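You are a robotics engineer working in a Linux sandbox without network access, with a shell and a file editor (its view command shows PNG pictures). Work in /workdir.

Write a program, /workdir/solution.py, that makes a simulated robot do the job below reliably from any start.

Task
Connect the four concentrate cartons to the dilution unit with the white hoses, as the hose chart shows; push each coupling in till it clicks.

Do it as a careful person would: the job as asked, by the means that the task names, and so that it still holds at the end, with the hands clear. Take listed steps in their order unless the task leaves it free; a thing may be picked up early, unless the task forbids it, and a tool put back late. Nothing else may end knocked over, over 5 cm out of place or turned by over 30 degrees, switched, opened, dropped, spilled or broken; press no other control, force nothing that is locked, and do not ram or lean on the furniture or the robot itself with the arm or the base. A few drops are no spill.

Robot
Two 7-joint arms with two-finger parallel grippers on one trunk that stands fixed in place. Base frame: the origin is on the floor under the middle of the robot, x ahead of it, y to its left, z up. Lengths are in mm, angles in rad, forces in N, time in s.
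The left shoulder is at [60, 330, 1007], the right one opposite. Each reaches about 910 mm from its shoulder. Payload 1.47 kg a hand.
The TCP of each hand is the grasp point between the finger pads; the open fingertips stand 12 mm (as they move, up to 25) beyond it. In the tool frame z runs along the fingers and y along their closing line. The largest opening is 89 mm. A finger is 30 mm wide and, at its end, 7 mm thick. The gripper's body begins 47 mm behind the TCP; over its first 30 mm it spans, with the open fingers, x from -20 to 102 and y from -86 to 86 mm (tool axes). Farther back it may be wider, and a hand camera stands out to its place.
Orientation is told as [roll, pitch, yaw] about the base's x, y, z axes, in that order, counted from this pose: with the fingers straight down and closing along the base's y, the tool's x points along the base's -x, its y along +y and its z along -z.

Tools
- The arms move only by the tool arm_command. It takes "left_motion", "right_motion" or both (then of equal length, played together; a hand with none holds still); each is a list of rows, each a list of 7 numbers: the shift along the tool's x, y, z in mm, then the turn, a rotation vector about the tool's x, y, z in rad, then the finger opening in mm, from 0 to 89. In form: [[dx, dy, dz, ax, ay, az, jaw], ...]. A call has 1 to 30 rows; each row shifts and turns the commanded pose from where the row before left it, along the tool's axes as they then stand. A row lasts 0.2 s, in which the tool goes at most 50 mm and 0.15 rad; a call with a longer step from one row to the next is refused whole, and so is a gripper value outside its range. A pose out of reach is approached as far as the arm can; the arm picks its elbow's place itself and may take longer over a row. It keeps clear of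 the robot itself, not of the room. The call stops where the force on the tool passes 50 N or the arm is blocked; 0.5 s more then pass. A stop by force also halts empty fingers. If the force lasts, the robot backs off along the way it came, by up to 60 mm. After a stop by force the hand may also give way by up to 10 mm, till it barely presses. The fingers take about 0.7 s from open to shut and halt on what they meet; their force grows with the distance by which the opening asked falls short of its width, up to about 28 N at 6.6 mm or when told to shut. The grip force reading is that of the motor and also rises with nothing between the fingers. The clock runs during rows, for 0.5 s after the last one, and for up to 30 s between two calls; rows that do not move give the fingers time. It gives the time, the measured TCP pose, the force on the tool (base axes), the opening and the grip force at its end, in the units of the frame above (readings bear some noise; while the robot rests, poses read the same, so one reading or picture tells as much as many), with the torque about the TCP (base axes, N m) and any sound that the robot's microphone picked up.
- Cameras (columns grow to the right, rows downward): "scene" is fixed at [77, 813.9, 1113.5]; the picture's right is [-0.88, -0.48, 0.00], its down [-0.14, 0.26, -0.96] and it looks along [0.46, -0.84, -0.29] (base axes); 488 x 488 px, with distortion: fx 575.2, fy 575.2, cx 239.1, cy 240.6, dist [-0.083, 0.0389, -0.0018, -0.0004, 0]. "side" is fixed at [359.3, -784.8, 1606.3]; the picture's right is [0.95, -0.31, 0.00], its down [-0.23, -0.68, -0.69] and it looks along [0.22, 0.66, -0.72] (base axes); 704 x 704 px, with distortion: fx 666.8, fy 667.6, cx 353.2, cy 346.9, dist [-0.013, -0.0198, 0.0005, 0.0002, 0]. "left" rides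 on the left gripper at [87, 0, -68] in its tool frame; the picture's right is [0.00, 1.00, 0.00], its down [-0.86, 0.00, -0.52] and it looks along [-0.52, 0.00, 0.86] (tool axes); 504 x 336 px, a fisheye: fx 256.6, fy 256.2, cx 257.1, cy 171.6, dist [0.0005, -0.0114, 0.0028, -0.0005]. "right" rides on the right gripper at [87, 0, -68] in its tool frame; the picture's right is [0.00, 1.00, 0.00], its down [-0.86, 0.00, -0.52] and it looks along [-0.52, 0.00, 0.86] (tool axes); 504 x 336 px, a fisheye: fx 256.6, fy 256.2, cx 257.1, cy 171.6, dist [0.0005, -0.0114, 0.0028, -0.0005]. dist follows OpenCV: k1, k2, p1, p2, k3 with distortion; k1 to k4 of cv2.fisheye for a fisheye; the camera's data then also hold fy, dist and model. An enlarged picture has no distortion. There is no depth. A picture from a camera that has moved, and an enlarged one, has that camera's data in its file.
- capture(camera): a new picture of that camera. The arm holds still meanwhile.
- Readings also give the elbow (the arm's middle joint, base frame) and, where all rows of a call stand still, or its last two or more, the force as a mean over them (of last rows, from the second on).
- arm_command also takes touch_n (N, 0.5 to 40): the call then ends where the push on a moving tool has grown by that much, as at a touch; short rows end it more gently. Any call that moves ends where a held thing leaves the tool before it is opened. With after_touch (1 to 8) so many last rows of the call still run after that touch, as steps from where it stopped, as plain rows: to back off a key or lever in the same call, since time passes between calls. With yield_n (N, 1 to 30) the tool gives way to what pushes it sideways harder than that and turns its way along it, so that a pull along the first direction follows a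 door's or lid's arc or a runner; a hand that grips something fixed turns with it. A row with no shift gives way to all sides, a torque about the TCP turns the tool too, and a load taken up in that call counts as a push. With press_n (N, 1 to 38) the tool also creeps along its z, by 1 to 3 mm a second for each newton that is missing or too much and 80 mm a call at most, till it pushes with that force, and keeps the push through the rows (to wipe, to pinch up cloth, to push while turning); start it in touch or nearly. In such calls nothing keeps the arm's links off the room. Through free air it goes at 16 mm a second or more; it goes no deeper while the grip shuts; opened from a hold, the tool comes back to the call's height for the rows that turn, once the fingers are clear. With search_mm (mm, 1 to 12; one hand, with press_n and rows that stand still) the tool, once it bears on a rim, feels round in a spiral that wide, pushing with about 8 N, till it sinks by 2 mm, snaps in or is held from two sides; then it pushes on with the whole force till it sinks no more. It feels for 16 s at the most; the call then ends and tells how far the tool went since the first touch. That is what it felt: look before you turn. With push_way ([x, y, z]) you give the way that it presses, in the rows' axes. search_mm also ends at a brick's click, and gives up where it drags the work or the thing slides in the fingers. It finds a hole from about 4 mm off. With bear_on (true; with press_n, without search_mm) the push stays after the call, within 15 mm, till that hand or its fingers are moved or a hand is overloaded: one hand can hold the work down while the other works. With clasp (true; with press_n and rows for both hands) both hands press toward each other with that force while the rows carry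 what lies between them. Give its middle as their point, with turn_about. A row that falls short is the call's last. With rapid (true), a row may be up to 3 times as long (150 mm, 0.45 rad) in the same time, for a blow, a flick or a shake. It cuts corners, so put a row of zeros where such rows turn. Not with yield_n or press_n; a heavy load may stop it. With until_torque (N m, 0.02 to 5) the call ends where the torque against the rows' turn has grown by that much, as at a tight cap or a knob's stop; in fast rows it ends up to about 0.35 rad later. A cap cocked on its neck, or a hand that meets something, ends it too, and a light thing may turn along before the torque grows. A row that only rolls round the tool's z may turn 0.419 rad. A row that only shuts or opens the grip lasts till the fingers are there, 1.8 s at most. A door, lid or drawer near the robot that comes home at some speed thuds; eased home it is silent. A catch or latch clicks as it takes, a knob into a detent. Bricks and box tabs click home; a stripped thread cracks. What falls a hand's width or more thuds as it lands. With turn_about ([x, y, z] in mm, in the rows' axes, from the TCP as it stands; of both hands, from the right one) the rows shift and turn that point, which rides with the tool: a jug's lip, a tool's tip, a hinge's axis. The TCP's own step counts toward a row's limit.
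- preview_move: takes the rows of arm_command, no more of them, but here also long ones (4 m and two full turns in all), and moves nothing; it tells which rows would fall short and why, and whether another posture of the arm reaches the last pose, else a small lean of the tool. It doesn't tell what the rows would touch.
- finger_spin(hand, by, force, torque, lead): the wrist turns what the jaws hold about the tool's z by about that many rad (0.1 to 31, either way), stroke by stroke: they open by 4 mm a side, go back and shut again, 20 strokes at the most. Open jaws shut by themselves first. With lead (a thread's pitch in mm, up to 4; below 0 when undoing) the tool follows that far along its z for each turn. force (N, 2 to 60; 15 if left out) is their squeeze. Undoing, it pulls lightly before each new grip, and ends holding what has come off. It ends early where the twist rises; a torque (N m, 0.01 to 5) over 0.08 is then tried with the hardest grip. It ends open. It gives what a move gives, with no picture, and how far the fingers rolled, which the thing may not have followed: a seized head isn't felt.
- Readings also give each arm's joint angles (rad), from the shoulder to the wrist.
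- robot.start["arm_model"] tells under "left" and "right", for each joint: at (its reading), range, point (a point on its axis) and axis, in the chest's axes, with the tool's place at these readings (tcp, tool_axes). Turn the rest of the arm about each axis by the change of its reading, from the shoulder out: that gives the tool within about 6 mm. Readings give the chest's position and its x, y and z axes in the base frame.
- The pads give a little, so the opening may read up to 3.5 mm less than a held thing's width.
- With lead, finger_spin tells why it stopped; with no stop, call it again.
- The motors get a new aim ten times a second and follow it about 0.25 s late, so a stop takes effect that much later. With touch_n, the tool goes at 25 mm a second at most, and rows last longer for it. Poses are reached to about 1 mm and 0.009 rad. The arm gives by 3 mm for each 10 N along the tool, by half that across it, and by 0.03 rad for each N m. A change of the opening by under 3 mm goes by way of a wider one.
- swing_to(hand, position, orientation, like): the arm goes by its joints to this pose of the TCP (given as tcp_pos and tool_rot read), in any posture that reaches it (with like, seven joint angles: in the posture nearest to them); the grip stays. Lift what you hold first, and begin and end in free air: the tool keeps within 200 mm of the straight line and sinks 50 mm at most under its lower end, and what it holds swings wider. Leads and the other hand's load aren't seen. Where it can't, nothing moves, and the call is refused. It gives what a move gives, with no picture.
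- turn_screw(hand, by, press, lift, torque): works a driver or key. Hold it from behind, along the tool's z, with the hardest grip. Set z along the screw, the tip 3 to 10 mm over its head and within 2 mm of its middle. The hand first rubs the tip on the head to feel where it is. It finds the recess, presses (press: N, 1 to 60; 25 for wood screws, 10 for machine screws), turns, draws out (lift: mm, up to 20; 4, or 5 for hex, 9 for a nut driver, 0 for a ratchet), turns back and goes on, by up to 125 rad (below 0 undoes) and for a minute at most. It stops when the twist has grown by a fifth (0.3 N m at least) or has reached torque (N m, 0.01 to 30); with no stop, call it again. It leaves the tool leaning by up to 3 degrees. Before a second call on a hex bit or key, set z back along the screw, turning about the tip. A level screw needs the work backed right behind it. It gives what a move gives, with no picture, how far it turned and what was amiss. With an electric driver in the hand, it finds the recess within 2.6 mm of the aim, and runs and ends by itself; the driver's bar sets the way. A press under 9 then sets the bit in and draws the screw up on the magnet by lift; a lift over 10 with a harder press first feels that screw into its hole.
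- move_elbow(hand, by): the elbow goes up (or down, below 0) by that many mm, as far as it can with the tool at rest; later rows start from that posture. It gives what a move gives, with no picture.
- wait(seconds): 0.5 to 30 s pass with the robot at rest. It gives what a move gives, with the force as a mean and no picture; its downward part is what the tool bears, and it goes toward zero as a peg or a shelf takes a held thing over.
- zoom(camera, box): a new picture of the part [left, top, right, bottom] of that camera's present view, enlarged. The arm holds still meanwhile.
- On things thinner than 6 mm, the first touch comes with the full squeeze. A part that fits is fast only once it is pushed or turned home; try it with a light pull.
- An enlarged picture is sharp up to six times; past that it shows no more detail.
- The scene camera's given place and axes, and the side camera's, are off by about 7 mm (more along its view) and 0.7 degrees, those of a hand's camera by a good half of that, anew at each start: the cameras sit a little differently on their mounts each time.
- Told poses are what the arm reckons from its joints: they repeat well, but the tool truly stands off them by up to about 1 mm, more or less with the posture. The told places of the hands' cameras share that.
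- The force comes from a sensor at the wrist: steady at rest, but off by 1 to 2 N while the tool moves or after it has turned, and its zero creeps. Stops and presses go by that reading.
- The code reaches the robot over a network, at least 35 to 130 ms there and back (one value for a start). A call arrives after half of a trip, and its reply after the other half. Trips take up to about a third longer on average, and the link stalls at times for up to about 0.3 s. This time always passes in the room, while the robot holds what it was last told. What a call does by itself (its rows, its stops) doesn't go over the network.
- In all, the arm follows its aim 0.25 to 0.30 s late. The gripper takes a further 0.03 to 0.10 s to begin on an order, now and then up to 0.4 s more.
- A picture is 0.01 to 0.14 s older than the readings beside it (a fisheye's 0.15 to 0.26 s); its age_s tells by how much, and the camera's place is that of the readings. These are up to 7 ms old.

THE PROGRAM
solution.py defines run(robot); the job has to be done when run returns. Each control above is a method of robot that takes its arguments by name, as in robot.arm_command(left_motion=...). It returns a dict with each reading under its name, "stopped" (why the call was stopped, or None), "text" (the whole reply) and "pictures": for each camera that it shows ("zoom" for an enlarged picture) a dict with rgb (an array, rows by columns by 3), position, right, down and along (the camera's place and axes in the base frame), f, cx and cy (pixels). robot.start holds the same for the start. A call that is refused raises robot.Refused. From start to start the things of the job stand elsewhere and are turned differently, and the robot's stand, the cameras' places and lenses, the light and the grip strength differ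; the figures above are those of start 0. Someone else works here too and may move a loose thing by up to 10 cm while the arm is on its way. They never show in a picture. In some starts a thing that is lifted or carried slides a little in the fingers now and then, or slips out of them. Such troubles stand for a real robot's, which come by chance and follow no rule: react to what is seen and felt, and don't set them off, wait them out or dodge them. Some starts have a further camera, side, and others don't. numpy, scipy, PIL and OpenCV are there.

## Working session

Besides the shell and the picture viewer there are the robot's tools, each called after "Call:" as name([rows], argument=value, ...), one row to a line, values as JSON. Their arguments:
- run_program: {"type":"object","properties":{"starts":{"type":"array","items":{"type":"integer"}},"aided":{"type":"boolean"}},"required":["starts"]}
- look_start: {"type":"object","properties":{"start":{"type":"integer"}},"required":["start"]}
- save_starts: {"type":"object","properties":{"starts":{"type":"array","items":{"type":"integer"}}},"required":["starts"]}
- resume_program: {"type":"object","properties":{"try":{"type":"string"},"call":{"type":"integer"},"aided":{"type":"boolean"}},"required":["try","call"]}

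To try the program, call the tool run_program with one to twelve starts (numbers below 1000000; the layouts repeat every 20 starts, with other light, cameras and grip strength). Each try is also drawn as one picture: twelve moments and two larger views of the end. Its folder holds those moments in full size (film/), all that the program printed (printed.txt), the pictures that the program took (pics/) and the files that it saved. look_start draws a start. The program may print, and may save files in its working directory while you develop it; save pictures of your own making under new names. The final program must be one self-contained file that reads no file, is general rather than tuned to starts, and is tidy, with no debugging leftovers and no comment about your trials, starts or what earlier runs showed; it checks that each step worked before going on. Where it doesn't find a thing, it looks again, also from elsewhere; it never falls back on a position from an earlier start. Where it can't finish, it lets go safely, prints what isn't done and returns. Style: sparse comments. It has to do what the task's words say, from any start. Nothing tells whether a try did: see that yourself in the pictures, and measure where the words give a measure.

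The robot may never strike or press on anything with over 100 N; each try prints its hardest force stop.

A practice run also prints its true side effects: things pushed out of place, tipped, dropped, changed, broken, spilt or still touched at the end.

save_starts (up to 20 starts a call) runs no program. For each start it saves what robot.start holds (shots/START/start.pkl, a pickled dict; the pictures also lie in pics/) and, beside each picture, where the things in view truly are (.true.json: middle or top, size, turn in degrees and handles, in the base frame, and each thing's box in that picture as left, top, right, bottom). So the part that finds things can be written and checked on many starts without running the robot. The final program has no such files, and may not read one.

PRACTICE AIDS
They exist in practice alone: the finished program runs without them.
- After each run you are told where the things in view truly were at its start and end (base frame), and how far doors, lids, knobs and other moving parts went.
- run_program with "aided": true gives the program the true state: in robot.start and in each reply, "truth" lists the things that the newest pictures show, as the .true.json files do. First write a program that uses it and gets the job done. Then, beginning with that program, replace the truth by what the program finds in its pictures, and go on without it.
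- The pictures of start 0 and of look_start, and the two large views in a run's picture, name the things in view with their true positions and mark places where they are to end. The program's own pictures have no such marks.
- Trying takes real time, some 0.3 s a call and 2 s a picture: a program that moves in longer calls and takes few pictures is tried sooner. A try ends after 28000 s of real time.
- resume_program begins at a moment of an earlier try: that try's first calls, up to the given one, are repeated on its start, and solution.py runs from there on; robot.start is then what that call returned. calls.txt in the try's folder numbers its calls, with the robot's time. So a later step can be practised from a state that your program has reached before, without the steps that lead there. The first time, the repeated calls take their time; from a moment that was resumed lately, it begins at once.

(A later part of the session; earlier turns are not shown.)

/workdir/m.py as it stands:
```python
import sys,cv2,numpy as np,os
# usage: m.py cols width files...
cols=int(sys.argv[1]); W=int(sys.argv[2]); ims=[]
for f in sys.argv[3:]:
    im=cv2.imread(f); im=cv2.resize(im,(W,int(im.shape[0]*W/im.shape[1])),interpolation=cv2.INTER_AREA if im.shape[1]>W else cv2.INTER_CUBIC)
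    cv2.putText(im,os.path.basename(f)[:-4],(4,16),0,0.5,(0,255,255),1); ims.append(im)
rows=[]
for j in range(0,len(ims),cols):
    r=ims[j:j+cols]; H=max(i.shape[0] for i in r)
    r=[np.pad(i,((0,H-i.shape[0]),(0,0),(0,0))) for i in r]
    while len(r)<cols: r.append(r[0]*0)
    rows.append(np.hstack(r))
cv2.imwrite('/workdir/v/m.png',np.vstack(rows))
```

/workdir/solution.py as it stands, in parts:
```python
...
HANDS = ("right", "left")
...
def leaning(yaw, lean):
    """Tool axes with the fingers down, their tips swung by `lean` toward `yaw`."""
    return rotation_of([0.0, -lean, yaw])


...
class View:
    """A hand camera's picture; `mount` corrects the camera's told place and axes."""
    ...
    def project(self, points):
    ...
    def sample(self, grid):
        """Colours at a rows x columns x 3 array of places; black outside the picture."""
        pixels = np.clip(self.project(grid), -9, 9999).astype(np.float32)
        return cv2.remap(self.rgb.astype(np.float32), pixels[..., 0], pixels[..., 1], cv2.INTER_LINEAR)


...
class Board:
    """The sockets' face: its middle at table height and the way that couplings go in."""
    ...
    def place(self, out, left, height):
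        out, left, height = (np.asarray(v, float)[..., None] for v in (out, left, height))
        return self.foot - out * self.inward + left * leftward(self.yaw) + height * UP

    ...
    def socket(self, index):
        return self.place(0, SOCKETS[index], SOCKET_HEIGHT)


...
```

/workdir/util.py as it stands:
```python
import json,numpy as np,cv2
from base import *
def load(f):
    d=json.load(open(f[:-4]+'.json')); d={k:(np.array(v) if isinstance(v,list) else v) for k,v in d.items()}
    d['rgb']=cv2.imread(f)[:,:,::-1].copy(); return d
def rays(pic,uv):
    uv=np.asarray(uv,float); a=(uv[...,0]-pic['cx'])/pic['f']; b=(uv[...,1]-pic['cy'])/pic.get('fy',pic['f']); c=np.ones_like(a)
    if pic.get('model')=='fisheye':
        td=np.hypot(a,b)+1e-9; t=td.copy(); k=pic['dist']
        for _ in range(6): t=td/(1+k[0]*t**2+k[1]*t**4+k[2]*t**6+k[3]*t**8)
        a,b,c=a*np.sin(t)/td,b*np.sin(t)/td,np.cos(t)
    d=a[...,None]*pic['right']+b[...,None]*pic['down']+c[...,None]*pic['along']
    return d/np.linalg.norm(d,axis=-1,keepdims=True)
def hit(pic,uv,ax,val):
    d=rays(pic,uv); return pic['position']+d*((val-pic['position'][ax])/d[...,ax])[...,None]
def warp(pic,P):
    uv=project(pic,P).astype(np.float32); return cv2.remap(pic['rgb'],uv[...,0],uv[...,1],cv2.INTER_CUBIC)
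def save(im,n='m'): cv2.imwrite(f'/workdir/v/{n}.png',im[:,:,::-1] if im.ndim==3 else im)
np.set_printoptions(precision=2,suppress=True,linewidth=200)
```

Call:
run_program(starts=[1,2,5,6,7,10,11,12,13,15,17,18])

```text
start 1: the program crashed; ended at 11 s after 10 calls; force stops 0; side effects: none; picture: runs/006_start1/film.png
truly, at the start (base frame, mm): white suction hose middle [427.0, 356.0, 733.0]; orange hose coupling middle [542.0, 316.0, 737.0], turned -118.0 degrees; orange hose coupling middle [524.0, 282.0, 738.0], turned -118.0 degrees; white suction hose middle [576.0, 181.0, 734.0]; orange hose coupling middle [697.0, 184.0, 737.0], turned -98.0 degrees; orange hose coupling middle [692.0, 145.0, 737.0], turned -98.0 degrees; white suction hose middle [395.0, 151.0, 735.0]; orange hose coupling middle [517.0, 141.0, 737.0], turned -104.0 degrees; orange hose coupling middle [503.0, 92.0, 738.0], turned -109.0 degrees; white suction hose middle [475.0, 95.0, 734.0]; orange hose coupling middle [595.0, 71.0, 737.0], turned -110.0 degrees; orange hose coupling middle [581.0, 34.0, 737.0], turned -111.0 degrees; yellow concentrate carton middle [700.0, -94.0, 813.0], turned -90.0 degrees; dilution unit middle [700.0, -260.0, 834.0], turned -90.0 degrees; red concentrate carton middle [700.0, 2.0, 813.0], turned -90.0 degrees; blue spray button middle [670.0, 100.0, 837.0], slid to -0.0 (shut 0.0, open 5.0)
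truly, at the end (base frame, mm): white suction hose middle [427.0, 356.0, 733.0]; orange hose coupling middle [542.0, 316.0, 737.0], turned -118.0 degrees; orange hose coupling middle [524.0, 282.0, 738.0], turned -118.0 degrees; white suction hose middle [576.0, 181.0, 734.0]; orange hose coupling middle [697.0, 184.0, 737.0], turned -98.0 degrees; orange hose coupling middle [692.0, 145.0, 737.0], turned -98.0 degrees; white suction hose middle [395.0, 151.0, 735.0]; orange hose coupling middle [517.0, 141.0, 737.0], turned -104.0 degrees; orange hose coupling middle [503.0, 92.0, 738.0], turned -109.0 degrees; white suction hose middle [475.0, 95.0, 734.0]; orange hose coupling middle [595.0, 71.0, 737.0], turned -110.0 degrees; orange hose coupling middle [581.0, 34.0, 737.0], turned -111.0 degrees; dilution unit middle [700.0, -260.0, 834.0], turned -90.0 degrees; green concentrate carton middle [700.0, -426.0, 813.0], turned -90.0 degrees; dilution board middle [693.0, -260.0, 769.0], turned -90.0 degrees; yellow concentrate carton middle [700.0, -94.0, 813.0], turned -90.0 degrees
truly, parts that move: blue spray button slides from 0 (shut) to 5 (open) mm: -0 at the start, -0 to -0 on the way, -0 at the end
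Board(foot=array([ 660.77864497, -266.98583621,  731.72991255]), yaw=np.float64(-0.0005171730703965307))
Traceback (most recent call last):
  File "solution.py", line 303, in run
    A.move(hand,(b.place(out,left*(1 if hand=='right' else .6)+s0,h),leaning(b.yaw+yaw+y0,lean)))
    ~~~~~~^^^^^^^^^^^^^^^^^^^^^^^^^^^^^^^^^^^^^^^^^^^^^^^^^^^^^^^^^^^^^^^^^^^^^^^^^^^^^^^^^^^^^^^
  File "solution.py", line 272, in move
    raise Trouble(f"the {hand} hand fell short of its goal")
<run_path>.Trouble: the right hand fell short of its goal

start 2: the program ran to its end; ended at 29 s after 28 calls; force stops 0; side effects: none; picture: runs/006_start2/film.png
truly, at the start (base frame, mm): white suction hose middle [386.0, 329.0, 734.0]; orange hose coupling middle [501.0, 368.0, 737.0], turned -80.0 degrees; orange hose coupling middle [508.0, 329.0, 737.0], turned -80.0 degrees; white suction hose middle [425.0, 269.0, 734.0]; orange hose coupling middle [544.0, 292.0, 737.0], turned -88.0 degrees; orange hose coupling middle [546.0, 253.0, 737.0], turned -88.0 degrees; white suction hose middle [353.0, 221.0, 735.0]; orange hose coupling middle [469.0, 229.0, 740.0], turned 102.0 degrees; orange hose coupling middle [470.0, 208.0, 738.0], turned 75.0 degrees; white suction hose middle [429.0, 118.0, 734.0]; orange hose coupling middle [549.0, 134.0, 737.0], turned -91.0 degrees; orange hose coupling middle [547.0, 95.0, 737.0], turned -90.0 degrees; yellow concentrate carton middle [644.0, -71.0, 813.0], turned -92.0 degrees; red concentrate carton middle [647.0, 25.0, 813.0], turned -92.0 degrees; dilution unit middle [639.0, -237.0, 834.0], turned -92.0 degrees; blue spray button middle [620.0, 150.0, 837.0], slid to -0.0 (shut 0.0, open 5.0)
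truly, at the end (base frame, mm): white suction hose middle [386.0, 329.0, 734.0]; orange hose coupling middle [501.0, 368.0, 737.0], turned -80.0 degrees; orange hose coupling middle [508.0, 329.0, 737.0], turned -80.0 degrees; white suction hose middle [425.0, 269.0, 734.0]; orange hose coupling middle [544.0, 292.0, 737.0], turned -88.0 degrees; orange hose coupling middle [546.0, 253.0, 737.0], turned -88.0 degrees; white suction hose middle [353.0, 221.0, 735.0]; orange hose coupling middle [469.0, 229.0, 740.0], turned 102.0 degrees; orange hose coupling middle [470.0, 208.0, 738.0], turned 75.0 degrees; white suction hose middle [429.0, 118.0, 734.0]; orange hose coupling middle [549.0, 134.0, 737.0], turned -91.0 degrees; orange hose coupling middle [547.0, 95.0, 737.0], turned -90.0 degrees; blue spray button middle [620.0, 150.0, 837.0], slid to -0.0 (shut 0.0, open 5.0); blue concentrate carton middle [631.0, -498.0, 813.0], turned -92.0 degrees; blue spray head middle [620.0, 150.0, 805.0], turned 0.0 degrees; green concentrate carton middle [634.0, -403.0, 813.0], turned -92.0 degrees
truly, parts that move: blue spray button slides from 0 (shut) to 5 (open) mm: -0 at the start, -0 to -0 on the way, -0 at the end; white spray button slides from 0 (shut) to 5 (open) mm: -0 at the start, -0 to -0 on the way, -0 at the end
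Board(foot=array([ 592.7685177 , -244.47564978,  733.61935504]), yaw=np.float64(-0.02493502088684735))
[ 1.170e+00 -1.661e+00  4.660e+00  3.000e-03  1.500e-02  1.000e-03] [ 594.6 -235.4  730.9] -0.026 0.44 [7, 6, 6, 5]
[ 8.670e-01  1.299e+00 -8.338e+00 -0.000e+00  0.000e+00 -4.000e-03] [ 593.  -235.4  729.5] -0.03 0.19 [7, 6, 4, 5]

start 5: the program crashed; ended at 11 s after 10 calls; force stops 0; side effects: none; picture: runs/006_start5/film.png
truly, at the start (base frame, mm): white suction hose middle [520.0, 278.0, 734.0]; orange hose coupling middle [641.0, 274.0, 737.0], turned -101.0 degrees; orange hose coupling middle [634.0, 236.0, 737.0], turned -101.0 degrees; white suction hose middle [520.0, 159.0, 738.0]; orange hose coupling middle [634.0, 196.0, 738.0], turned -79.0 degrees; orange hose coupling middle [635.0, 188.0, 753.0], turned -68.0 degrees; white suction hose middle [593.0, 154.0, 734.0]; orange hose coupling middle [717.0, 153.0, 737.0], turned -99.0 degrees; orange hose coupling middle [704.0, 113.0, 737.0], turned -96.0 degrees; white suction hose middle [493.0, 29.0, 734.0]; orange hose coupling middle [614.0, 42.0, 737.0], turned -93.0 degrees; orange hose coupling middle [612.0, 3.0, 737.0], turned -93.0 degrees; blue spray button middle [720.0, 50.0, 837.0], slid to -0.0 (shut 0.0, open 5.0); blue spray head middle [720.0, 50.0, 805.0], turned 0.0 degrees; sponge middle [740.0, 220.0, 746.0]; blue-topped spray bottle middle [720.0, 50.0, 776.0], turned 0.0 degrees
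truly, at the end (base frame, mm): white suction hose middle [520.0, 278.0, 734.0]; orange hose coupling middle [641.0, 274.0, 737.0], turned -101.0 degrees; orange hose coupling middle [634.0, 236.0, 737.0], turned -101.0 degrees; white suction hose middle [520.0, 159.0, 738.0]; orange hose coupling middle [634.0, 196.0, 738.0], turned -79.0 degrees; orange hose coupling middle [635.0, 188.0, 753.0], turned -68.0 degrees; white suction hose middle [593.0, 154.0, 734.0]; orange hose coupling middle [717.0, 153.0, 737.0], turned -99.0 degrees; orange hose coupling middle [704.0, 113.0, 737.0], turned -96.0 degrees; white suction hose middle [493.0, 29.0, 734.0]; orange hose coupling middle [614.0, 42.0, 737.0], turned -93.0 degrees; orange hose coupling middle [612.0, 3.0, 737.0], turned -93.0 degrees; dilution unit middle [750.0, -310.0, 834.0], turned -90.0 degrees; dilution board middle [743.0, -310.0, 769.0], turned -90.0 degrees; green concentrate carton middle [750.0, -476.0, 813.0], turned -90.0 degrees; yellow concentrate carton middle [750.0, -144.0, 813.0], turned -90.0 degrees
truly, parts that move: blue spray button slides from 0 (shut) to 5 (open) mm: -0 at the start, -0 to -0 on the way, -0 at the end
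Board(foot=array([ 706.89412769, -312.4857118 ,  730.54767409]), yaw=np.float64(0.000584102744079222))
Traceback (most recent call last):
  File "solution.py", line 303, in run
    A.move(hand,(b.place(out,left*(1 if hand=='right' else .6)+s0,h),leaning(b.yaw+yaw+y0,lean)))
    ~~~~~~^^^^^^^^^^^^^^^^^^^^^^^^^^^^^^^^^^^^^^^^^^^^^^^^^^^^^^^^^^^^^^^^^^^^^^^^^^^^^^^^^^^^^^^
  File "solution.py", line 272, in move
    raise Trouble(f"the {hand} hand fell short of its goal")
<run_path>.Trouble: the right hand fell short of its goal

start 6: the program ran to its end; ended at 30 s after 28 calls; force stops 0; side effects: none; picture: runs/006_start6/film.png
truly, at the start (base frame, mm): white suction hose middle [366.0, 267.0, 737.0]; orange hose coupling middle [450.0, 348.0, 739.0], turned 139.0 degrees; orange hose coupling middle [475.0, 316.0, 738.0], turned 110.0 degrees; white suction hose middle [408.0, 210.0, 734.0]; orange hose coupling middle [526.0, 217.0, 737.0], turned -96.0 degrees; orange hose coupling middle [529.0, 195.0, 737.0], turned -90.0 degrees; white suction hose middle [360.0, 103.0, 736.0]; orange hose coupling middle [463.0, 165.0, 738.0], turned -66.0 degrees; orange hose coupling middle [476.0, 139.0, 738.0], turned -67.0 degrees; white suction hose middle [428.0, 74.0, 735.0]; orange hose coupling middle [549.0, 86.0, 738.0], turned -94.0 degrees; orange hose coupling middle [546.0, 43.0, 738.0], turned -96.0 degrees; yellow concentrate carton middle [649.0, -113.0, 813.0], turned -91.0 degrees; red concentrate carton middle [651.0, -17.0, 813.0], turned -91.0 degrees; dilution unit middle [645.0, -279.0, 834.0], turned -91.0 degrees; blue spray button middle [620.0, 100.0, 837.0], slid to -0.0 (shut 0.0, open 5.0)
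truly, at the end (base frame, mm): white suction hose middle [366.0, 267.0, 737.0]; orange hose coupling middle [450.0, 348.0, 739.0], turned 139.0 degrees; orange hose coupling middle [475.0, 316.0, 738.0], turned 110.0 degrees; white suction hose middle [408.0, 210.0, 734.0]; orange hose coupling middle [526.0, 217.0, 737.0], turned -96.0 degrees; orange hose coupling middle [529.0, 195.0, 737.0], turned -90.0 degrees; white suction hose middle [360.0, 103.0, 736.0]; orange hose coupling middle [463.0, 165.0, 738.0], turned -66.0 degrees; orange hose coupling middle [476.0, 139.0, 738.0], turned -67.0 degrees; white suction hose middle [428.0, 74.0, 735.0]; orange hose coupling middle [549.0, 86.0, 738.0], turned -94.0 degrees; orange hose coupling middle [546.0, 43.0, 738.0], turned -96.0 degrees; blue spray button middle [620.0, 100.0, 837.0], slid to -0.0 (shut 0.0, open 5.0); green concentrate carton middle [641.0, -445.0, 813.0], turned -91.0 degrees; blue concentrate carton middle [638.0, -541.0, 813.0], turned -91.0 degrees; blue spray head middle [620.0, 100.0, 805.0], turned 0.0 degrees
truly, parts that move: blue spray button slides from 0 (shut) to 5 (open) mm: -0 at the start, -0 to -0 on the way, -0 at the end; white spray button slides from 0 (shut) to 5 (open) mm: -0 at the start, -0 to -0 on the way, -0 at the end
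Board(foot=array([ 601.31297569, -277.40574348,  727.10733371]), yaw=np.float64(-0.023162002438121977))
[ 2.144e+00  2.281e+00 -3.630e-01  2.000e-03 -5.000e-03 -2.000e-03] [ 600.  -278.5  730.6] -0.026 0.11 [7, 5, 6, 5]
[-1.958e+00 -9.770e-01 -3.825e+00  0.000e+00  3.000e-03 -7.000e-03] [ 599.5 -277.   728.1] -0.016 0.22 [7, 6, 4, 5]

start 7: the program ran to its end; ended at 31 s after 28 calls; force stops 0; side effects: none; picture: runs/006_start7/film.png
truly, at the start (base frame, mm): white suction hose middle [447.0, 280.0, 733.0]; orange hose coupling middle [569.0, 276.0, 737.0], turned -101.0 degrees; orange hose coupling middle [561.0, 238.0, 737.0], turned -101.0 degrees; white suction hose middle [644.0, 135.0, 735.0]; orange hose coupling middle [744.0, 142.0, 737.0], turned -65.0 degrees; orange hose coupling middle [761.0, 107.0, 737.0], turned -65.0 degrees; white suction hose middle [529.0, 89.0, 734.0]; orange hose coupling middle [646.0, 118.0, 737.0], turned -86.0 degrees; orange hose coupling middle [650.0, 79.0, 737.0], turned -85.0 degrees; white suction hose middle [438.0, 35.0, 733.0]; orange hose coupling middle [560.0, 40.0, 737.0], turned -97.0 degrees; orange hose coupling middle [555.0, 1.0, 737.0], turned -97.0 degrees
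truly, at the end (base frame, mm): white suction hose middle [447.0, 280.0, 733.0]; orange hose coupling middle [569.0, 276.0, 737.0], turned -101.0 degrees; orange hose coupling middle [561.0, 238.0, 737.0], turned -101.0 degrees; white suction hose middle [644.0, 135.0, 735.0]; orange hose coupling middle [744.0, 142.0, 737.0], turned -65.0 degrees; orange hose coupling middle [761.0, 107.0, 737.0], turned -65.0 degrees; white suction hose middle [529.0, 89.0, 734.0]; orange hose coupling middle [646.0, 118.0, 737.0], turned -86.0 degrees; orange hose coupling middle [650.0, 79.0, 737.0], turned -85.0 degrees; white suction hose middle [438.0, 35.0, 733.0]; orange hose coupling middle [560.0, 40.0, 737.0], turned -97.0 degrees; orange hose coupling middle [555.0, 1.0, 737.0], turned -97.0 degrees; blue spray button middle [720.0, 50.0, 837.0], slid to -0.0 (shut 0.0, open 5.0); blue spray head middle [720.0, 50.0, 805.0], turned 0.0 degrees; sponge middle [740.0, 220.0, 746.0]; blue-topped spray bottle middle [720.0, 50.0, 776.0], turned 0.0 degrees
truly, parts that move: blue spray button slides from 0 (shut) to 5 (open) mm: -0 at the start, -0 to -0 on the way, -0 at the end
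Board(foot=array([ 705.10549029, -312.05040774,  730.13715431]), yaw=np.float64(-0.0018417843982314673))
[ 8.660e-01  2.538e+00 -1.632e+00  7.000e-03  1.000e-03  1.000e-03] [ 705.7 -309.7  730.3] 0.0 0.45 [7, 5, 7, 5]
[-1.671 -0.903  0.335  0.012  0.004 -0.006] [ 704.  -310.   728.1] 0.001 0.26 [7, 6, 4, 5]

start 10: the program crashed; ended at 7 s after 6 calls; force stops 0; side effects: none; picture: runs/006_start10/film.png
truly, at the start (base frame, mm): white suction hose middle [387.0, 310.0, 734.0]; orange hose coupling middle [508.0, 317.0, 737.0], turned -95.0 degrees; orange hose coupling middle [504.0, 278.0, 737.0], turned -95.0 degrees; white suction hose middle [494.0, 165.0, 734.0]; orange hose coupling middle [611.0, 198.0, 737.0], turned -83.0 degrees; orange hose coupling middle [615.0, 159.0, 737.0], turned -83.0 degrees; white suction hose middle [364.0, 131.0, 735.0]; orange hose coupling middle [483.0, 166.0, 738.0], turned -80.0 degrees; orange hose coupling middle [483.0, 123.0, 737.0], turned -82.0 degrees; white suction hose middle [442.0, 87.0, 734.0]; orange hose coupling middle [560.0, 123.0, 737.0], turned -92.0 degrees; orange hose coupling middle [559.0, 84.0, 737.0], turned -92.0 degrees; red concentrate carton middle [611.0, -25.0, 813.0], turned -89.0 degrees; yellow concentrate carton middle [612.0, -121.0, 813.0], turned -89.0 degrees; blue spray button middle [620.0, 100.0, 837.0], slid to -0.0 (shut 0.0, open 5.0); blue spray head middle [620.0, 100.0, 805.0], turned 0.0 degrees
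truly, at the end (base frame, mm): white suction hose middle [387.0, 310.0, 734.0]; orange hose coupling middle [508.0, 317.0, 737.0], turned -95.0 degrees; orange hose coupling middle [504.0, 278.0, 737.0], turned -95.0 degrees; white suction hose middle [494.0, 165.0, 734.0]; orange hose coupling middle [611.0, 198.0, 737.0], turned -83.0 degrees; orange hose coupling middle [615.0, 159.0, 737.0], turned -83.0 degrees; white suction hose middle [364.0, 131.0, 735.0]; orange hose coupling middle [483.0, 166.0, 738.0], turned -80.0 degrees; orange hose coupling middle [483.0, 123.0, 737.0], turned -82.0 degrees; white suction hose middle [442.0, 87.0, 734.0]; orange hose coupling middle [560.0, 123.0, 737.0], turned -92.0 degrees; orange hose coupling middle [559.0, 84.0, 737.0], turned -92.0 degrees; dilution unit middle [614.0, -287.0, 834.0], turned -89.0 degrees; yellow concentrate carton middle [612.0, -121.0, 813.0], turned -89.0 degrees; dilution board middle [607.0, -287.0, 769.0], turned -89.0 degrees; green concentrate carton middle [617.0, -453.0, 813.0], turned -89.0 degrees
truly, parts that move: blue spray button slides from 0 (shut) to 5 (open) mm: -0 at the start, -0 to -0 on the way, -0 at the end
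Board(foot=array([ 564.4644038 , -290.83553226,  731.55916799]), yaw=np.float64(0.009572449272679655))
Traceback (most recent call last):
  File "solution.py", line 303, in run
    A.move(hand,(b.place(out,left*(1 if hand=='right' else .6)+s0,h),leaning(b.yaw+yaw+y0,lean)))
    ~~~~~~^^^^^^^^^^^^^^^^^^^^^^^^^^^^^^^^^^^^^^^^^^^^^^^^^^^^^^^^^^^^^^^^^^^^^^^^^^^^^^^^^^^^^^^
  File "solution.py", line 272, in move
    raise Trouble(f"the {hand} hand fell short of its goal")
<run_path>.Trouble: the right hand fell short of its goal

start 11: the program crashed; ended at 8 s after 6 calls; force stops 0; side effects: none; picture: runs/006_start11/film.png
truly, at the start (base frame, mm): white suction hose middle [462.0, 116.0, 740.0]; orange hose coupling middle [578.0, 147.0, 737.0], turned -86.0 degrees; orange hose coupling middle [581.0, 108.0, 737.0], turned -86.0 degrees; white suction hose middle [340.0, 201.0, 734.0]; orange hose coupling middle [461.0, 190.0, 737.0], turned -104.0 degrees; orange hose coupling middle [451.0, 152.0, 737.0], turned -104.0 degrees; white suction hose middle [383.0, 107.0, 734.0]; orange hose coupling middle [504.0, 108.0, 738.0], turned -99.0 degrees; orange hose coupling middle [498.0, 69.0, 737.0], turned -99.0 degrees; white suction hose middle [274.0, -34.0, 733.0]; orange hose coupling middle [383.0, 18.0, 737.0], turned -73.0 degrees; orange hose coupling middle [394.0, -19.0, 737.0], turned -73.0 degrees; blue spray button middle [570.0, 50.0, 837.0], slid to -0.0 (shut 0.0, open 5.0); blue spray head middle [570.0, 50.0, 805.0], turned 0.0 degrees; yellow concentrate carton middle [600.0, -144.0, 813.0], turned -90.0 degrees; red concentrate carton middle [600.0, -48.0, 813.0], turned -90.0 degrees
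truly, at the end (base frame, mm): white suction hose middle [462.0, 116.0, 740.0]; orange hose coupling middle [578.0, 147.0, 737.0], turned -86.0 degrees; orange hose coupling middle [581.0, 108.0, 737.0], turned -86.0 degrees; white suction hose middle [340.0, 201.0, 734.0]; orange hose coupling middle [461.0, 190.0, 737.0], turned -104.0 degrees; orange hose coupling middle [451.0, 152.0, 737.0], turned -104.0 degrees; white suction hose middle [383.0, 107.0, 734.0]; orange hose coupling middle [504.0, 108.0, 738.0], turned -99.0 degrees; orange hose coupling middle [498.0, 69.0, 737.0], turned -99.0 degrees; white suction hose middle [274.0, -34.0, 733.0]; orange hose coupling middle [383.0, 18.0, 737.0], turned -73.0 degrees; orange hose coupling middle [394.0, -19.0, 737.0], turned -73.0 degrees; dilution unit middle [600.0, -310.0, 834.0], turned -90.0 degrees; yellow concentrate carton middle [600.0, -144.0, 813.0], turned -90.0 degrees; dilution board middle [593.0, -310.0, 769.0], turned -90.0 degrees; green concentrate carton middle [600.0, -476.0, 813.0], turned -90.0 degrees
truly, parts that move: blue spray button slides from 0 (shut) to 5 (open) mm: -0 at the start, -0 to -0 on the way, -0 at the end
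Board(foot=array([ 555.59635631, -316.4096259 ,  729.03023405]), yaw=np.float64(0.005058381963211353))
Traceback (most recent call last):
  File "solution.py", line 303, in run
    A.move(hand,(b.place(out,left*(1 if hand=='right' else .6)+s0,h),leaning(b.yaw+yaw+y0,lean)))
    ~~~~~~^^^^^^^^^^^^^^^^^^^^^^^^^^^^^^^^^^^^^^^^^^^^^^^^^^^^^^^^^^^^^^^^^^^^^^^^^^^^^^^^^^^^^^^
  File "solution.py", line 272, in move
    raise Trouble(f"the {hand} hand fell short of its goal")
<run_path>.Trouble: the right hand fell short of its goal

start 12: the program ran to its end; ended at 30 s after 28 calls; force stops 0; side effects: none; picture: runs/006_start12/film.png
truly, at the start (base frame, mm): white suction hose middle [495.0, 388.0, 734.0]; orange hose coupling middle [616.0, 377.0, 737.0], turned -104.0 degrees; orange hose coupling middle [606.0, 339.0, 737.0], turned -104.0 degrees; white suction hose middle [429.0, 229.0, 734.0]; orange hose coupling middle [535.0, 287.0, 737.0], turned -73.0 degrees; orange hose coupling middle [549.0, 248.0, 738.0], turned -71.0 degrees; white suction hose middle [525.0, 217.0, 735.0]; orange hose coupling middle [645.0, 224.0, 737.0], turned -96.0 degrees; orange hose coupling middle [645.0, 201.0, 738.0], turned -90.0 degrees; white suction hose middle [531.0, 32.0, 734.0]; orange hose coupling middle [620.0, 115.0, 737.0], turned -56.0 degrees; orange hose coupling middle [642.0, 83.0, 737.0], turned -56.0 degrees
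truly, at the end (base frame, mm): white suction hose middle [495.0, 388.0, 734.0]; orange hose coupling middle [616.0, 377.0, 737.0], turned -104.0 degrees; orange hose coupling middle [606.0, 339.0, 737.0], turned -104.0 degrees; white suction hose middle [429.0, 229.0, 734.0]; orange hose coupling middle [535.0, 287.0, 737.0], turned -73.0 degrees; orange hose coupling middle [549.0, 248.0, 738.0], turned -71.0 degrees; white suction hose middle [525.0, 217.0, 735.0]; orange hose coupling middle [645.0, 224.0, 737.0], turned -96.0 degrees; orange hose coupling middle [645.0, 201.0, 738.0], turned -90.0 degrees; white suction hose middle [531.0, 32.0, 734.0]; orange hose coupling middle [620.0, 115.0, 737.0], turned -56.0 degrees; orange hose coupling middle [642.0, 83.0, 737.0], turned -56.0 degrees; blue spray button middle [720.0, 150.0, 837.0], slid to -0.0 (shut 0.0, open 5.0); blue spray head middle [720.0, 150.0, 805.0], turned 0.0 degrees; sponge middle [740.0, 320.0, 746.0]; blue-topped spray bottle middle [720.0, 150.0, 776.0], turned 0.0 degrees
truly, parts that move: blue spray button slides from 0 (shut) to 5 (open) mm: -0 at the start, -0 to -0 on the way, -0 at the end
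Board(foot=array([ 701.22636844, -209.8357541 ,  732.55714815]), yaw=np.float64(-0.004807579200237677))
[-2.190e+00  4.223e+00  7.780e-01  1.000e-03  7.000e-03 -1.000e-02] [ 706.7 -209.6  734.6] 0.011 0.44 [7, 5, 7, 5]
[-7.020e-01 -5.676e+00  2.938e+00 -5.000e-03  5.000e-03  2.000e-03] [ 704.7 -211.   728. ] 0.004 0.39 [7, 6, 4, 5]

start 13: the program ran to its end; ended at 31 s after 28 calls; force stops 0; side effects: none; picture: runs/006_start13/film.png
truly, at the start (base frame, mm): white suction hose middle [450.0, 330.0, 734.0]; orange hose coupling middle [572.0, 330.0, 737.0], turned -99.0 degrees; orange hose coupling middle [566.0, 292.0, 737.0], turned -99.0 degrees; white suction hose middle [505.0, 220.0, 734.0]; orange hose coupling middle [626.0, 236.0, 737.0], turned -91.0 degrees; orange hose coupling middle [625.0, 197.0, 737.0], turned -92.0 degrees; white suction hose middle [404.0, 174.0, 731.0]; orange hose coupling middle [515.0, 137.0, 738.0], turned 76.0 degrees; orange hose coupling middle [503.0, 110.0, 739.0], turned 53.0 degrees; white suction hose middle [424.0, 1.0, 733.0]; orange hose coupling middle [518.0, 77.0, 737.0], turned -60.0 degrees; orange hose coupling middle [538.0, 43.0, 737.0], turned -60.0 degrees; red concentrate carton middle [694.0, -24.0, 813.0], turned -87.0 degrees; yellow concentrate carton middle [699.0, -120.0, 813.0], turned -87.0 degrees
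truly, at the end (base frame, mm): white suction hose middle [450.0, 330.0, 734.0]; orange hose coupling middle [572.0, 330.0, 737.0], turned -99.0 degrees; orange hose coupling middle [566.0, 292.0, 737.0], turned -99.0 degrees; white suction hose middle [505.0, 220.0, 734.0]; orange hose coupling middle [626.0, 236.0, 737.0], turned -91.0 degrees; orange hose coupling middle [625.0, 197.0, 737.0], turned -92.0 degrees; white suction hose middle [404.0, 174.0, 731.0]; orange hose coupling middle [515.0, 137.0, 738.0], turned 76.0 degrees; orange hose coupling middle [503.0, 110.0, 739.0], turned 53.0 degrees; white suction hose middle [424.0, 1.0, 733.0]; orange hose coupling middle [518.0, 77.0, 737.0], turned -60.0 degrees; orange hose coupling middle [538.0, 43.0, 737.0], turned -60.0 degrees; blue spray button middle [720.0, 100.0, 837.0], slid to -0.0 (shut 0.0, open 5.0); blue spray head middle [720.0, 100.0, 805.0], turned 0.0 degrees; green concentrate carton middle [716.0, -452.0, 813.0], turned -87.0 degrees; blue concentrate carton middle [720.0, -548.0, 813.0], turned -87.0 degrees
truly, parts that move: blue spray button slides from 0 (shut) to 5 (open) mm: -0 at the start, -0 to -0 on the way, -0 at the end
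Board(foot=array([ 651.43550317, -292.03281437,  731.14141676]), yaw=np.float64(0.0538681102273975))
[ 1.937e+00  1.311e+00  7.842e+00 -4.000e-03 -2.000e-03  7.000e-03] [ 661.7 -288.5  730.2] 0.043 0.23 [7, 5, 7, 5]
[ 1.131e+00  9.100e-02  9.208e+00 -4.000e-03 -4.000e-03  1.000e-03] [ 661.5 -287.3  732.3] 0.048 0.15 [6, 5, 2, 4]

start 15: the program ran to its end; ended at 32 s after 28 calls; force stops 0; side effects: none; picture: runs/006_start15/film.png
truly, at the start (base frame, mm): white suction hose middle [357.0, 291.0, 734.0]; orange hose coupling middle [476.0, 316.0, 737.0], turned -87.0 degrees; orange hose coupling middle [478.0, 277.0, 737.0], turned -87.0 degrees; white suction hose middle [455.0, 153.0, 736.0]; orange hose coupling middle [564.0, 205.0, 738.0], turned -74.0 degrees; orange hose coupling middle [576.0, 168.0, 738.0], turned -75.0 degrees; white suction hose middle [349.0, 133.0, 736.0]; orange hose coupling middle [458.0, 97.0, 752.0], turned -118.0 degrees; orange hose coupling middle [467.0, 116.0, 738.0], turned -91.0 degrees; white suction hose middle [355.0, 66.0, 734.0]; orange hose coupling middle [473.0, 94.0, 737.0], turned -86.0 degrees; orange hose coupling middle [476.0, 55.0, 737.0], turned -86.0 degrees; yellow concentrate carton middle [600.0, -94.0, 813.0], turned -90.0 degrees; red concentrate carton middle [600.0, 2.0, 813.0], turned -90.0 degrees; blue spray button middle [570.0, 100.0, 837.0], slid to -0.0 (shut 0.0, open 5.0); blue spray head middle [570.0, 100.0, 805.0], turned 0.0 degrees
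truly, at the end (base frame, mm): white suction hose middle [357.0, 291.0, 734.0]; orange hose coupling middle [476.0, 316.0, 737.0], turned -87.0 degrees; orange hose coupling middle [478.0, 277.0, 737.0], turned -87.0 degrees; white suction hose middle [455.0, 153.0, 736.0]; orange hose coupling middle [564.0, 205.0, 738.0], turned -74.0 degrees; orange hose coupling middle [576.0, 168.0, 738.0], turned -75.0 degrees; white suction hose middle [349.0, 133.0, 736.0]; orange hose coupling middle [458.0, 97.0, 752.0], turned -118.0 degrees; orange hose coupling middle [467.0, 116.0, 738.0], turned -91.0 degrees; white suction hose middle [355.0, 66.0, 734.0]; orange hose coupling middle [473.0, 94.0, 737.0], turned -86.0 degrees; orange hose coupling middle [476.0, 55.0, 737.0], turned -86.0 degrees; blue concentrate carton middle [600.0, -522.0, 813.0], turned -90.0 degrees; green concentrate carton middle [600.0, -426.0, 813.0], turned -90.0 degrees; white spray button middle [562.0, -705.0, 839.0], slid to -0.0 (shut 0.0, open 5.0); blue spray button middle [570.0, 100.0, 837.0], slid to -0.0 (shut 0.0, open 5.0)
truly, parts that move: blue spray button slides from 0 (shut) to 5 (open) mm: -0 at the start, -0 to -0 on the way, -0 at the end; white spray button slides from 0 (shut) to 5 (open) mm: -0 at the start, -0 to -0 on the way, -0 at the end
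Board(foot=array([ 565.2365728 , -259.39864295,  730.48406773]), yaw=np.float64(0.00400946010073655))
[-5.1500e-01  1.2700e+00 -1.1045e+01  5.0000e-03  0.0000e+00 -1.0000e-03] [ 554.1 -259.6  731.6] 0.0 0.18 [7, 5, 4, 5]
[-2.656e+00  3.654e+00 -8.859e+00  2.000e-03  1.000e-03  5.000e-03] [ 554.9 -259.7  733.3] -0.004 0.3 [7, 5, 4, 5]

start 17: the program ran to its end; ended at 30 s after 28 calls; force stops 0; side effects: none; picture: runs/006_start17/film.png
truly, at the start (base frame, mm): white suction hose middle [354.0, 191.0, 734.0]; orange hose coupling middle [473.0, 214.0, 737.0], turned -88.0 degrees; orange hose coupling middle [474.0, 175.0, 737.0], turned -88.0 degrees; white suction hose middle [351.0, 61.0, 734.0]; orange hose coupling middle [470.0, 87.0, 737.0], turned -87.0 degrees; orange hose coupling middle [472.0, 48.0, 737.0], turned -87.0 degrees; white suction hose middle [484.0, 67.0, 736.0]; orange hose coupling middle [600.0, 98.0, 738.0], turned -82.0 degrees; orange hose coupling middle [605.0, 59.0, 738.0], turned -82.0 degrees; white suction hose middle [408.0, -33.0, 734.0]; orange hose coupling middle [528.0, -17.0, 737.0], turned -92.0 degrees; orange hose coupling middle [527.0, -56.0, 737.0], turned -92.0 degrees; blue spray button middle [620.0, 0.0, 837.0], slid to -0.0 (shut 0.0, open 5.0); blue spray head middle [620.0, 0.0, 805.0], turned 0.0 degrees; sponge middle [640.0, 170.0, 746.0]; blue-topped spray bottle middle [620.0, 0.0, 776.0], turned 0.0 degrees
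truly, at the end (base frame, mm): white suction hose middle [354.0, 191.0, 734.0]; orange hose coupling middle [473.0, 214.0, 737.0], turned -88.0 degrees; orange hose coupling middle [474.0, 175.0, 737.0], turned -88.0 degrees; white suction hose middle [351.0, 61.0, 734.0]; orange hose coupling middle [470.0, 87.0, 737.0], turned -87.0 degrees; orange hose coupling middle [472.0, 48.0, 737.0], turned -87.0 degrees; white suction hose middle [484.0, 67.0, 736.0]; orange hose coupling middle [600.0, 98.0, 738.0], turned -82.0 degrees; orange hose coupling middle [605.0, 59.0, 738.0], turned -82.0 degrees; white suction hose middle [408.0, -33.0, 734.0]; orange hose coupling middle [528.0, -17.0, 737.0], turned -92.0 degrees; orange hose coupling middle [527.0, -56.0, 737.0], turned -92.0 degrees; blue spray button middle [620.0, 0.0, 837.0], slid to -0.0 (shut 0.0, open 5.0); green concentrate carton middle [650.0, -526.0, 813.0], turned -90.0 degrees; blue spray head middle [620.0, 0.0, 805.0], turned 0.0 degrees; dilution unit middle [650.0, -360.0, 834.0], turned -90.0 degrees
truly, parts that move: blue spray button slides from 0 (shut) to 5 (open) mm: -0 at the start, -0 to -0 on the way, -0 at the end
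Board(foot=array([ 610.37825392, -364.82613173,  737.79713385]), yaw=np.float64(0.004205049183529927))
[ 4.555e+00 -3.868e+00 -3.812e+00  7.000e-03  1.000e-03  8.000e-03] [ 604.1 -358.7  731.2] -0.004 0.23 [7, 6, 7, 5]
[ 2.280e-01 -1.438e+00 -1.937e+00  1.000e-03  3.000e-03 -5.000e-03] [ 604.8 -360.7  729.4] -0.004 0.29 [7, 6, 4, 5]

start 18: the program ran to its end; ended at 30 s after 28 calls; force stops 0; side effects: none; picture: runs/006_start18/film.png
truly, at the start (base frame, mm): white suction hose middle [473.0, 261.0, 734.0]; orange hose coupling middle [594.0, 264.0, 737.0], turned -98.0 degrees; orange hose coupling middle [589.0, 225.0, 737.0], turned -98.0 degrees; white suction hose middle [455.0, 172.0, 734.0]; orange hose coupling middle [576.0, 187.0, 737.0], turned -92.0 degrees; orange hose coupling middle [575.0, 148.0, 737.0], turned -92.0 degrees; white suction hose middle [400.0, 99.0, 748.0]; orange hose coupling middle [513.0, 136.0, 738.0], turned -80.0 degrees; orange hose coupling middle [520.0, 108.0, 739.0], turned -67.0 degrees; white suction hose middle [463.0, 55.0, 734.0]; orange hose coupling middle [582.0, 26.0, 737.0], turned -111.0 degrees; orange hose coupling middle [564.0, -8.0, 737.0], turned -111.0 degrees; blue spray button middle [670.0, 50.0, 837.0], slid to -0.0 (shut 0.0, open 5.0); blue spray head middle [670.0, 50.0, 805.0], turned 0.0 degrees; sponge middle [690.0, 220.0, 746.0]; blue-topped spray bottle middle [670.0, 50.0, 776.0], turned 0.0 degrees
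truly, at the end (base frame, mm): white suction hose middle [473.0, 261.0, 734.0]; orange hose coupling middle [594.0, 264.0, 737.0], turned -98.0 degrees; orange hose coupling middle [589.0, 225.0, 737.0], turned -98.0 degrees; white suction hose middle [455.0, 172.0, 734.0]; orange hose coupling middle [576.0, 187.0, 737.0], turned -92.0 degrees; orange hose coupling middle [575.0, 148.0, 737.0], turned -92.0 degrees; white suction hose middle [400.0, 99.0, 748.0]; orange hose coupling middle [513.0, 136.0, 738.0], turned -80.0 degrees; orange hose coupling middle [520.0, 108.0, 739.0], turned -67.0 degrees; white suction hose middle [463.0, 55.0, 734.0]; orange hose coupling middle [582.0, 26.0, 737.0], turned -111.0 degrees; orange hose coupling middle [564.0, -8.0, 737.0], turned -111.0 degrees; blue spray button middle [670.0, 50.0, 837.0], slid to -0.0 (shut 0.0, open 5.0); blue spray head middle [670.0, 50.0, 805.0], turned 0.0 degrees; green concentrate carton middle [697.0, -500.0, 813.0], turned -88.0 degrees; blue-topped spray bottle middle [670.0, 50.0, 776.0], turned 0.0 degrees
truly, parts that move: blue spray button slides from 0 (shut) to 5 (open) mm: -0 at the start, -0 to -0 on the way, -0 at the end
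Board(foot=array([ 647.88143357, -341.39206176,  737.53273098]), yaw=np.float64(0.04570278767525771))
[ 2.411 -2.03   0.277  0.004 -0.003  0.011] [ 647.8 -336.5  731.9] 0.029 0.39 [7, 6, 7, 5]
[-1.345 -0.647 -2.418  0.006  0.011  0.009] [ 648.  -334.7  730.8] 0.038 0.36 [7, 6, 4, 5]
```

```bash
cd /workdir; ls runs; ls runs/006*
```

```text
002_start0
003_start0
004_start0
005_start0
006_start1
006_start10
006_start11
006_start12
006_start13
006_start15
006_start17
006_start18
006_start2
006_start5
006_start6
006_start7
runs/006_start1:
calls.txt
film
film.png
pics
printed.txt
solution.py

runs/006_start10:
calls.txt
film
film.png
pics
printed.txt
solution.py

runs/006_start11:
calls.txt
film
film.png
pics
printed.txt
solution.py

runs/006_start12:
calls.txt
data.pkl
film
film.png
pics
printed.txt
solution.py

runs/006_start13:
calls.txt
data.pkl
film
film.png
pics
printed.txt
solution.py

runs/006_start15:
calls.txt
data.pkl
film
film.png
pics
printed.txt
solution.py

runs/006_start17:
calls.txt
data.pkl
film
film.png
pics
printed.txt
solution.py

runs/006_start18:
calls.txt
data.pkl
film
film.png
pics
printed.txt
solution.py

runs/006_start2:
calls.txt
data.pkl
film
film.png
pics
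printed.txt
solution.py

runs/006_start5:
calls.txt
film
film.png
pics
printed.txt
solution.py

runs/006_start6:
calls.txt
data.pkl
film
film.png
pics
printed.txt
solution.py

runs/006_start7:
calls.txt
data.pkl
film
film.png
pics
printed.txt
solution.py
```

```bash
cd /workdir; cat > t.py <<'E'
from util import save
from solution import *
ims=[]
for i in (2,6,7,12,13,15,17,18):
    D=pickle.load(open(f'runs/006_start{i}/data.pkl','rb')); b=Board(*D['left_board'])
    o,l=np.meshgrid(np.arange(-80,400,1.),np.arange(690,210,-1.),indexing='ij')
    ims.append(View(D['survey'][0][1],D['left_mount']).sample(b.place(o,l,4)))
    for h in HANDS:
        bb=Board(*D[h+'_board'])
        print(i,h,[np.round((View(p,D[h+'_mount']).project(bb.socket(list(r)))-list(r.values())).mean(0),1).tolist() for p,r in D[h]],[round(float((View(p,D[h+'_mount']).project(bb.socket(list(r)))-list(r.values())).std(0).max()),2) for p,r in D[h]]) if i in (2,7,12) else 0
save(np.vstack([np.hstack(ims[:4]),np.hstack(ims[4:])]).astype(np.uint8))
E
python3 t.py
cat > kin.py <<'E'
import pickle,numpy as np
from scipy.spatial.transform import Rotation as Ro
from scipy.optimize import least_squares
M=pickle.load(open('/workdir/shots/0/start.pkl','rb'))['arm_model']
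def fk(h,q):
    m=M[h]; R=np.eye(3); t=np.zeros(3)
    for a,p,ax,qq in zip(m['at'],m['point'],m['axis'],q):
        Q=Ro.from_rotvec(np.array(ax)*(qq-a)).as_matrix(); p=np.array(p)
        t=t+R@(p-Q@p); R=R@Q
    return R@m['tcp']+t+[0,0,1007],R@np.array(m['tool_axes']).T
def ik(h,p,R,q0=None):
    q0=np.array(M[h]['at'] if q0 is None else q0)
    def f(q):
        P,Q=fk(h,q); return np.r_[P-p,300*Ro.from_matrix(Q.T@R).as_rotvec(),.01*(q-q0),3*q[2]]
    r=least_squares(f,q0); return r.x,np.linalg.norm(r.fun[:6])
E
python3 -c "
from kin import *; from solution import *
np.set_printoptions(precision=2,suppress=True)
for p,y,l in (([365,-290,900],0,.85),([455,-260,900],0,.85),([525,-350,860],.55,.45),([575,-260,860],0,.2),([400,-270,1060],0,.75),([533,-310,808],0,.2),([480,-310,759],0,.2),([400,-310,759],0,.2),([350,-310,759],0,.2),([683,52,808],0,.2),([683,52,1100],0,.2)):
    print(p,y,l,*ik('right',np.array(p),leaning(y,l)))
"
```

```text
2 right [[0.2, 0.1], [0.1, -0.0], [-1.1, -0.0], [0.2, -0.1]] [0.14, 0.13, 0.39, 0.11]
2 left [[-0.0, 0.1], [-0.1, -0.0], [0.3, 0.1], [-0.1, -0.2]] [0.06, 0.16, 0.25, 0.18]
7 right [[-0.1, -0.6], [0.0, 0.7], [0.3, -0.2], [-0.2, 0.5]] [0.36, 0.37, 0.26, 0.22]
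7 left [[-0.0, 0.1], [-0.2, 0.1], [0.5, -0.1], [-0.0, -0.2]] [0.09, 0.2, 0.26, 0.18]
12 right [[0.3, -0.2], [0.3, 0.2], [-0.7, 0.0], [0.1, -0.1]] [0.5, 0.2, 0.46, 0.16]
12 left [[0.4, 0.1], [-0.0, -0.1], [-0.8, 0.4], [0.0, -0.4]] [0.31, 0.25, 0.35, 0.14]
[365, -290, 900] 0 0.85 [-0.21 -0.91  0.04  3.32 -0.94 -0.2  -2.32] 0.010729939495540788
[455, -260, 900] 0 0.85 [ 0.53 -0.18  0.    2.98  0.77 -0.57 -3.46] 2.4706104113315125e-06
[525, -350, 860] 0.55 0.45 [-0.07 -0.   -0.    2.49  0.77  0.37 -4.45] 3.4145510373199083e-06
[575, -260, 860] 0 0.2 [ 0.14  0.19 -0.    2.2  -0.05  0.55 -2.96] 9.422575523363182e-07
[400, -270, 1060] 0 0.75 [ 0.24 -1.04 -0.    2.86 -0.29  0.61 -2.73] 1.3387506799712985e-06
[533, -310, 808] 0 0.2 [ 0.04  0.18 -0.    2.41 -0.02  0.35 -3.08] 1.3077979197228752e-06
[480, -310, 759] 0 0.2 [ 0.04  0.2  -0.    2.6  -0.06  0.14 -3.04] 1.747975402118272e-06
[400, -310, 759] 0 0.2 [ 0.07 -3.32  0.    4.21 -0.02  2.06 -3.08] 3.2576362437253234e-06
[350, -310, 759] 0 0.2 [ 0.09 -3.13  0.    4.04 -0.02  2.03 -3.07] 3.739324223035124e-06
[683, 52, 808] 0 0.2 [ 0.58  0.99 -0.    1.05 -0.14  0.94 -2.49] 1.265388184006949e-06
[683, 52, 1100] 0 0.2 [ 0.61  0.91 -0.12  0.4  -0.01  1.59 -2.59] 34.084844827072686
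```

View /workdir/v/m.png

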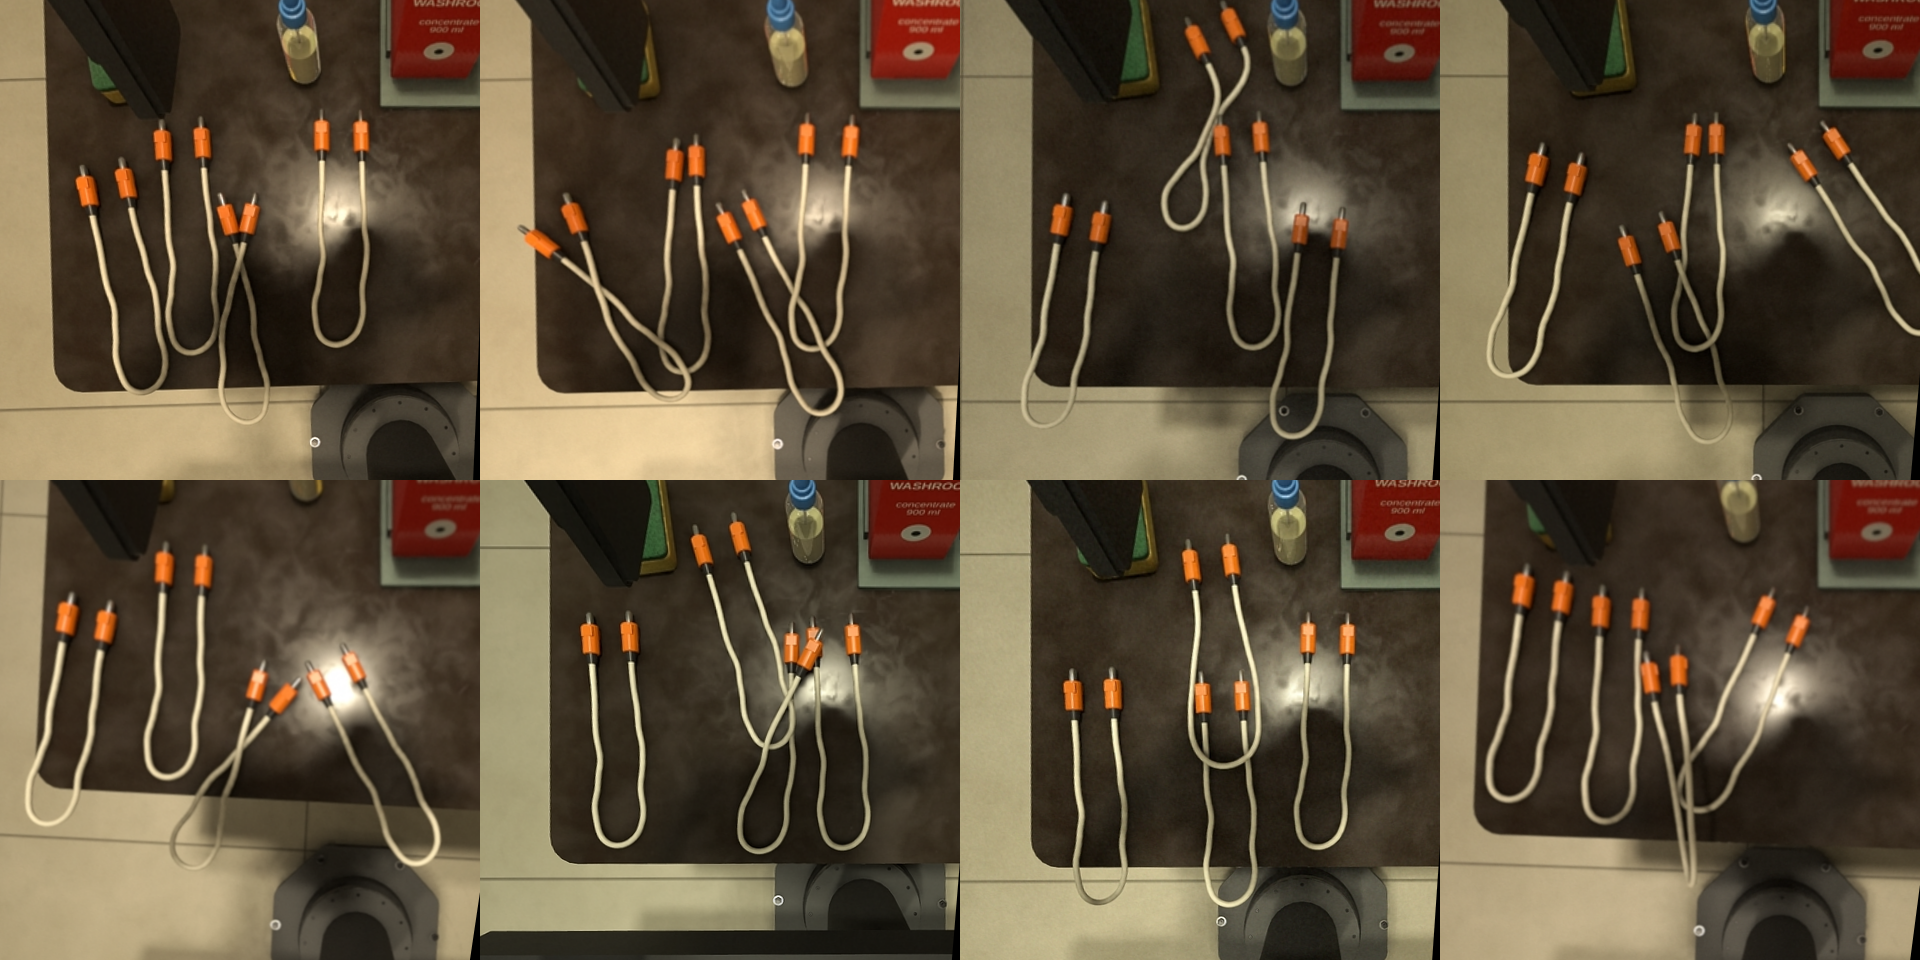

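```bash
cd /workdir
python3 m.py 4 420 runs/006_start{2,12,15,17}/pics/00[0-9]_right.png; ls runs/006_start2/pics/*.png | head -8;  python3 m.py 4 440 runs/006_start{2,12,15,17}/pics/004_right.png runs/006_start{2,12,15,17}/pics/005_zoom.png
```

```text
runs/006_start2/pics/000_left.png
runs/006_start2/pics/000_right.png
runs/006_start2/pics/000_scene.png
runs/006_start2/pics/000_side.png
runs/006_start2/pics/004_right.png
runs/006_start2/pics/005_zoom.png
runs/006_start2/pics/008_right.png
runs/006_start2/pics/010_right.png[ WARN:0@0.034] global loadsave.cpp:275 findDecoder imread_('runs/006_start17/pics/004_right.png'): can't open/read file: check file path/integrity
Traceback (most recent call last):
  File "/workdir/m.py", line 5, in <module>
    im=cv2.imread(f); im=cv2.resize(im,(W,int(im.shape[0]*W/im.shape[1])),interpolation=cv2.INTER_AREA if im.shape[1]>W else cv2.INTER_CUBIC)
                                              ^^^^^^^^
AttributeError: 'NoneType' object has no attribute 'shape'
```

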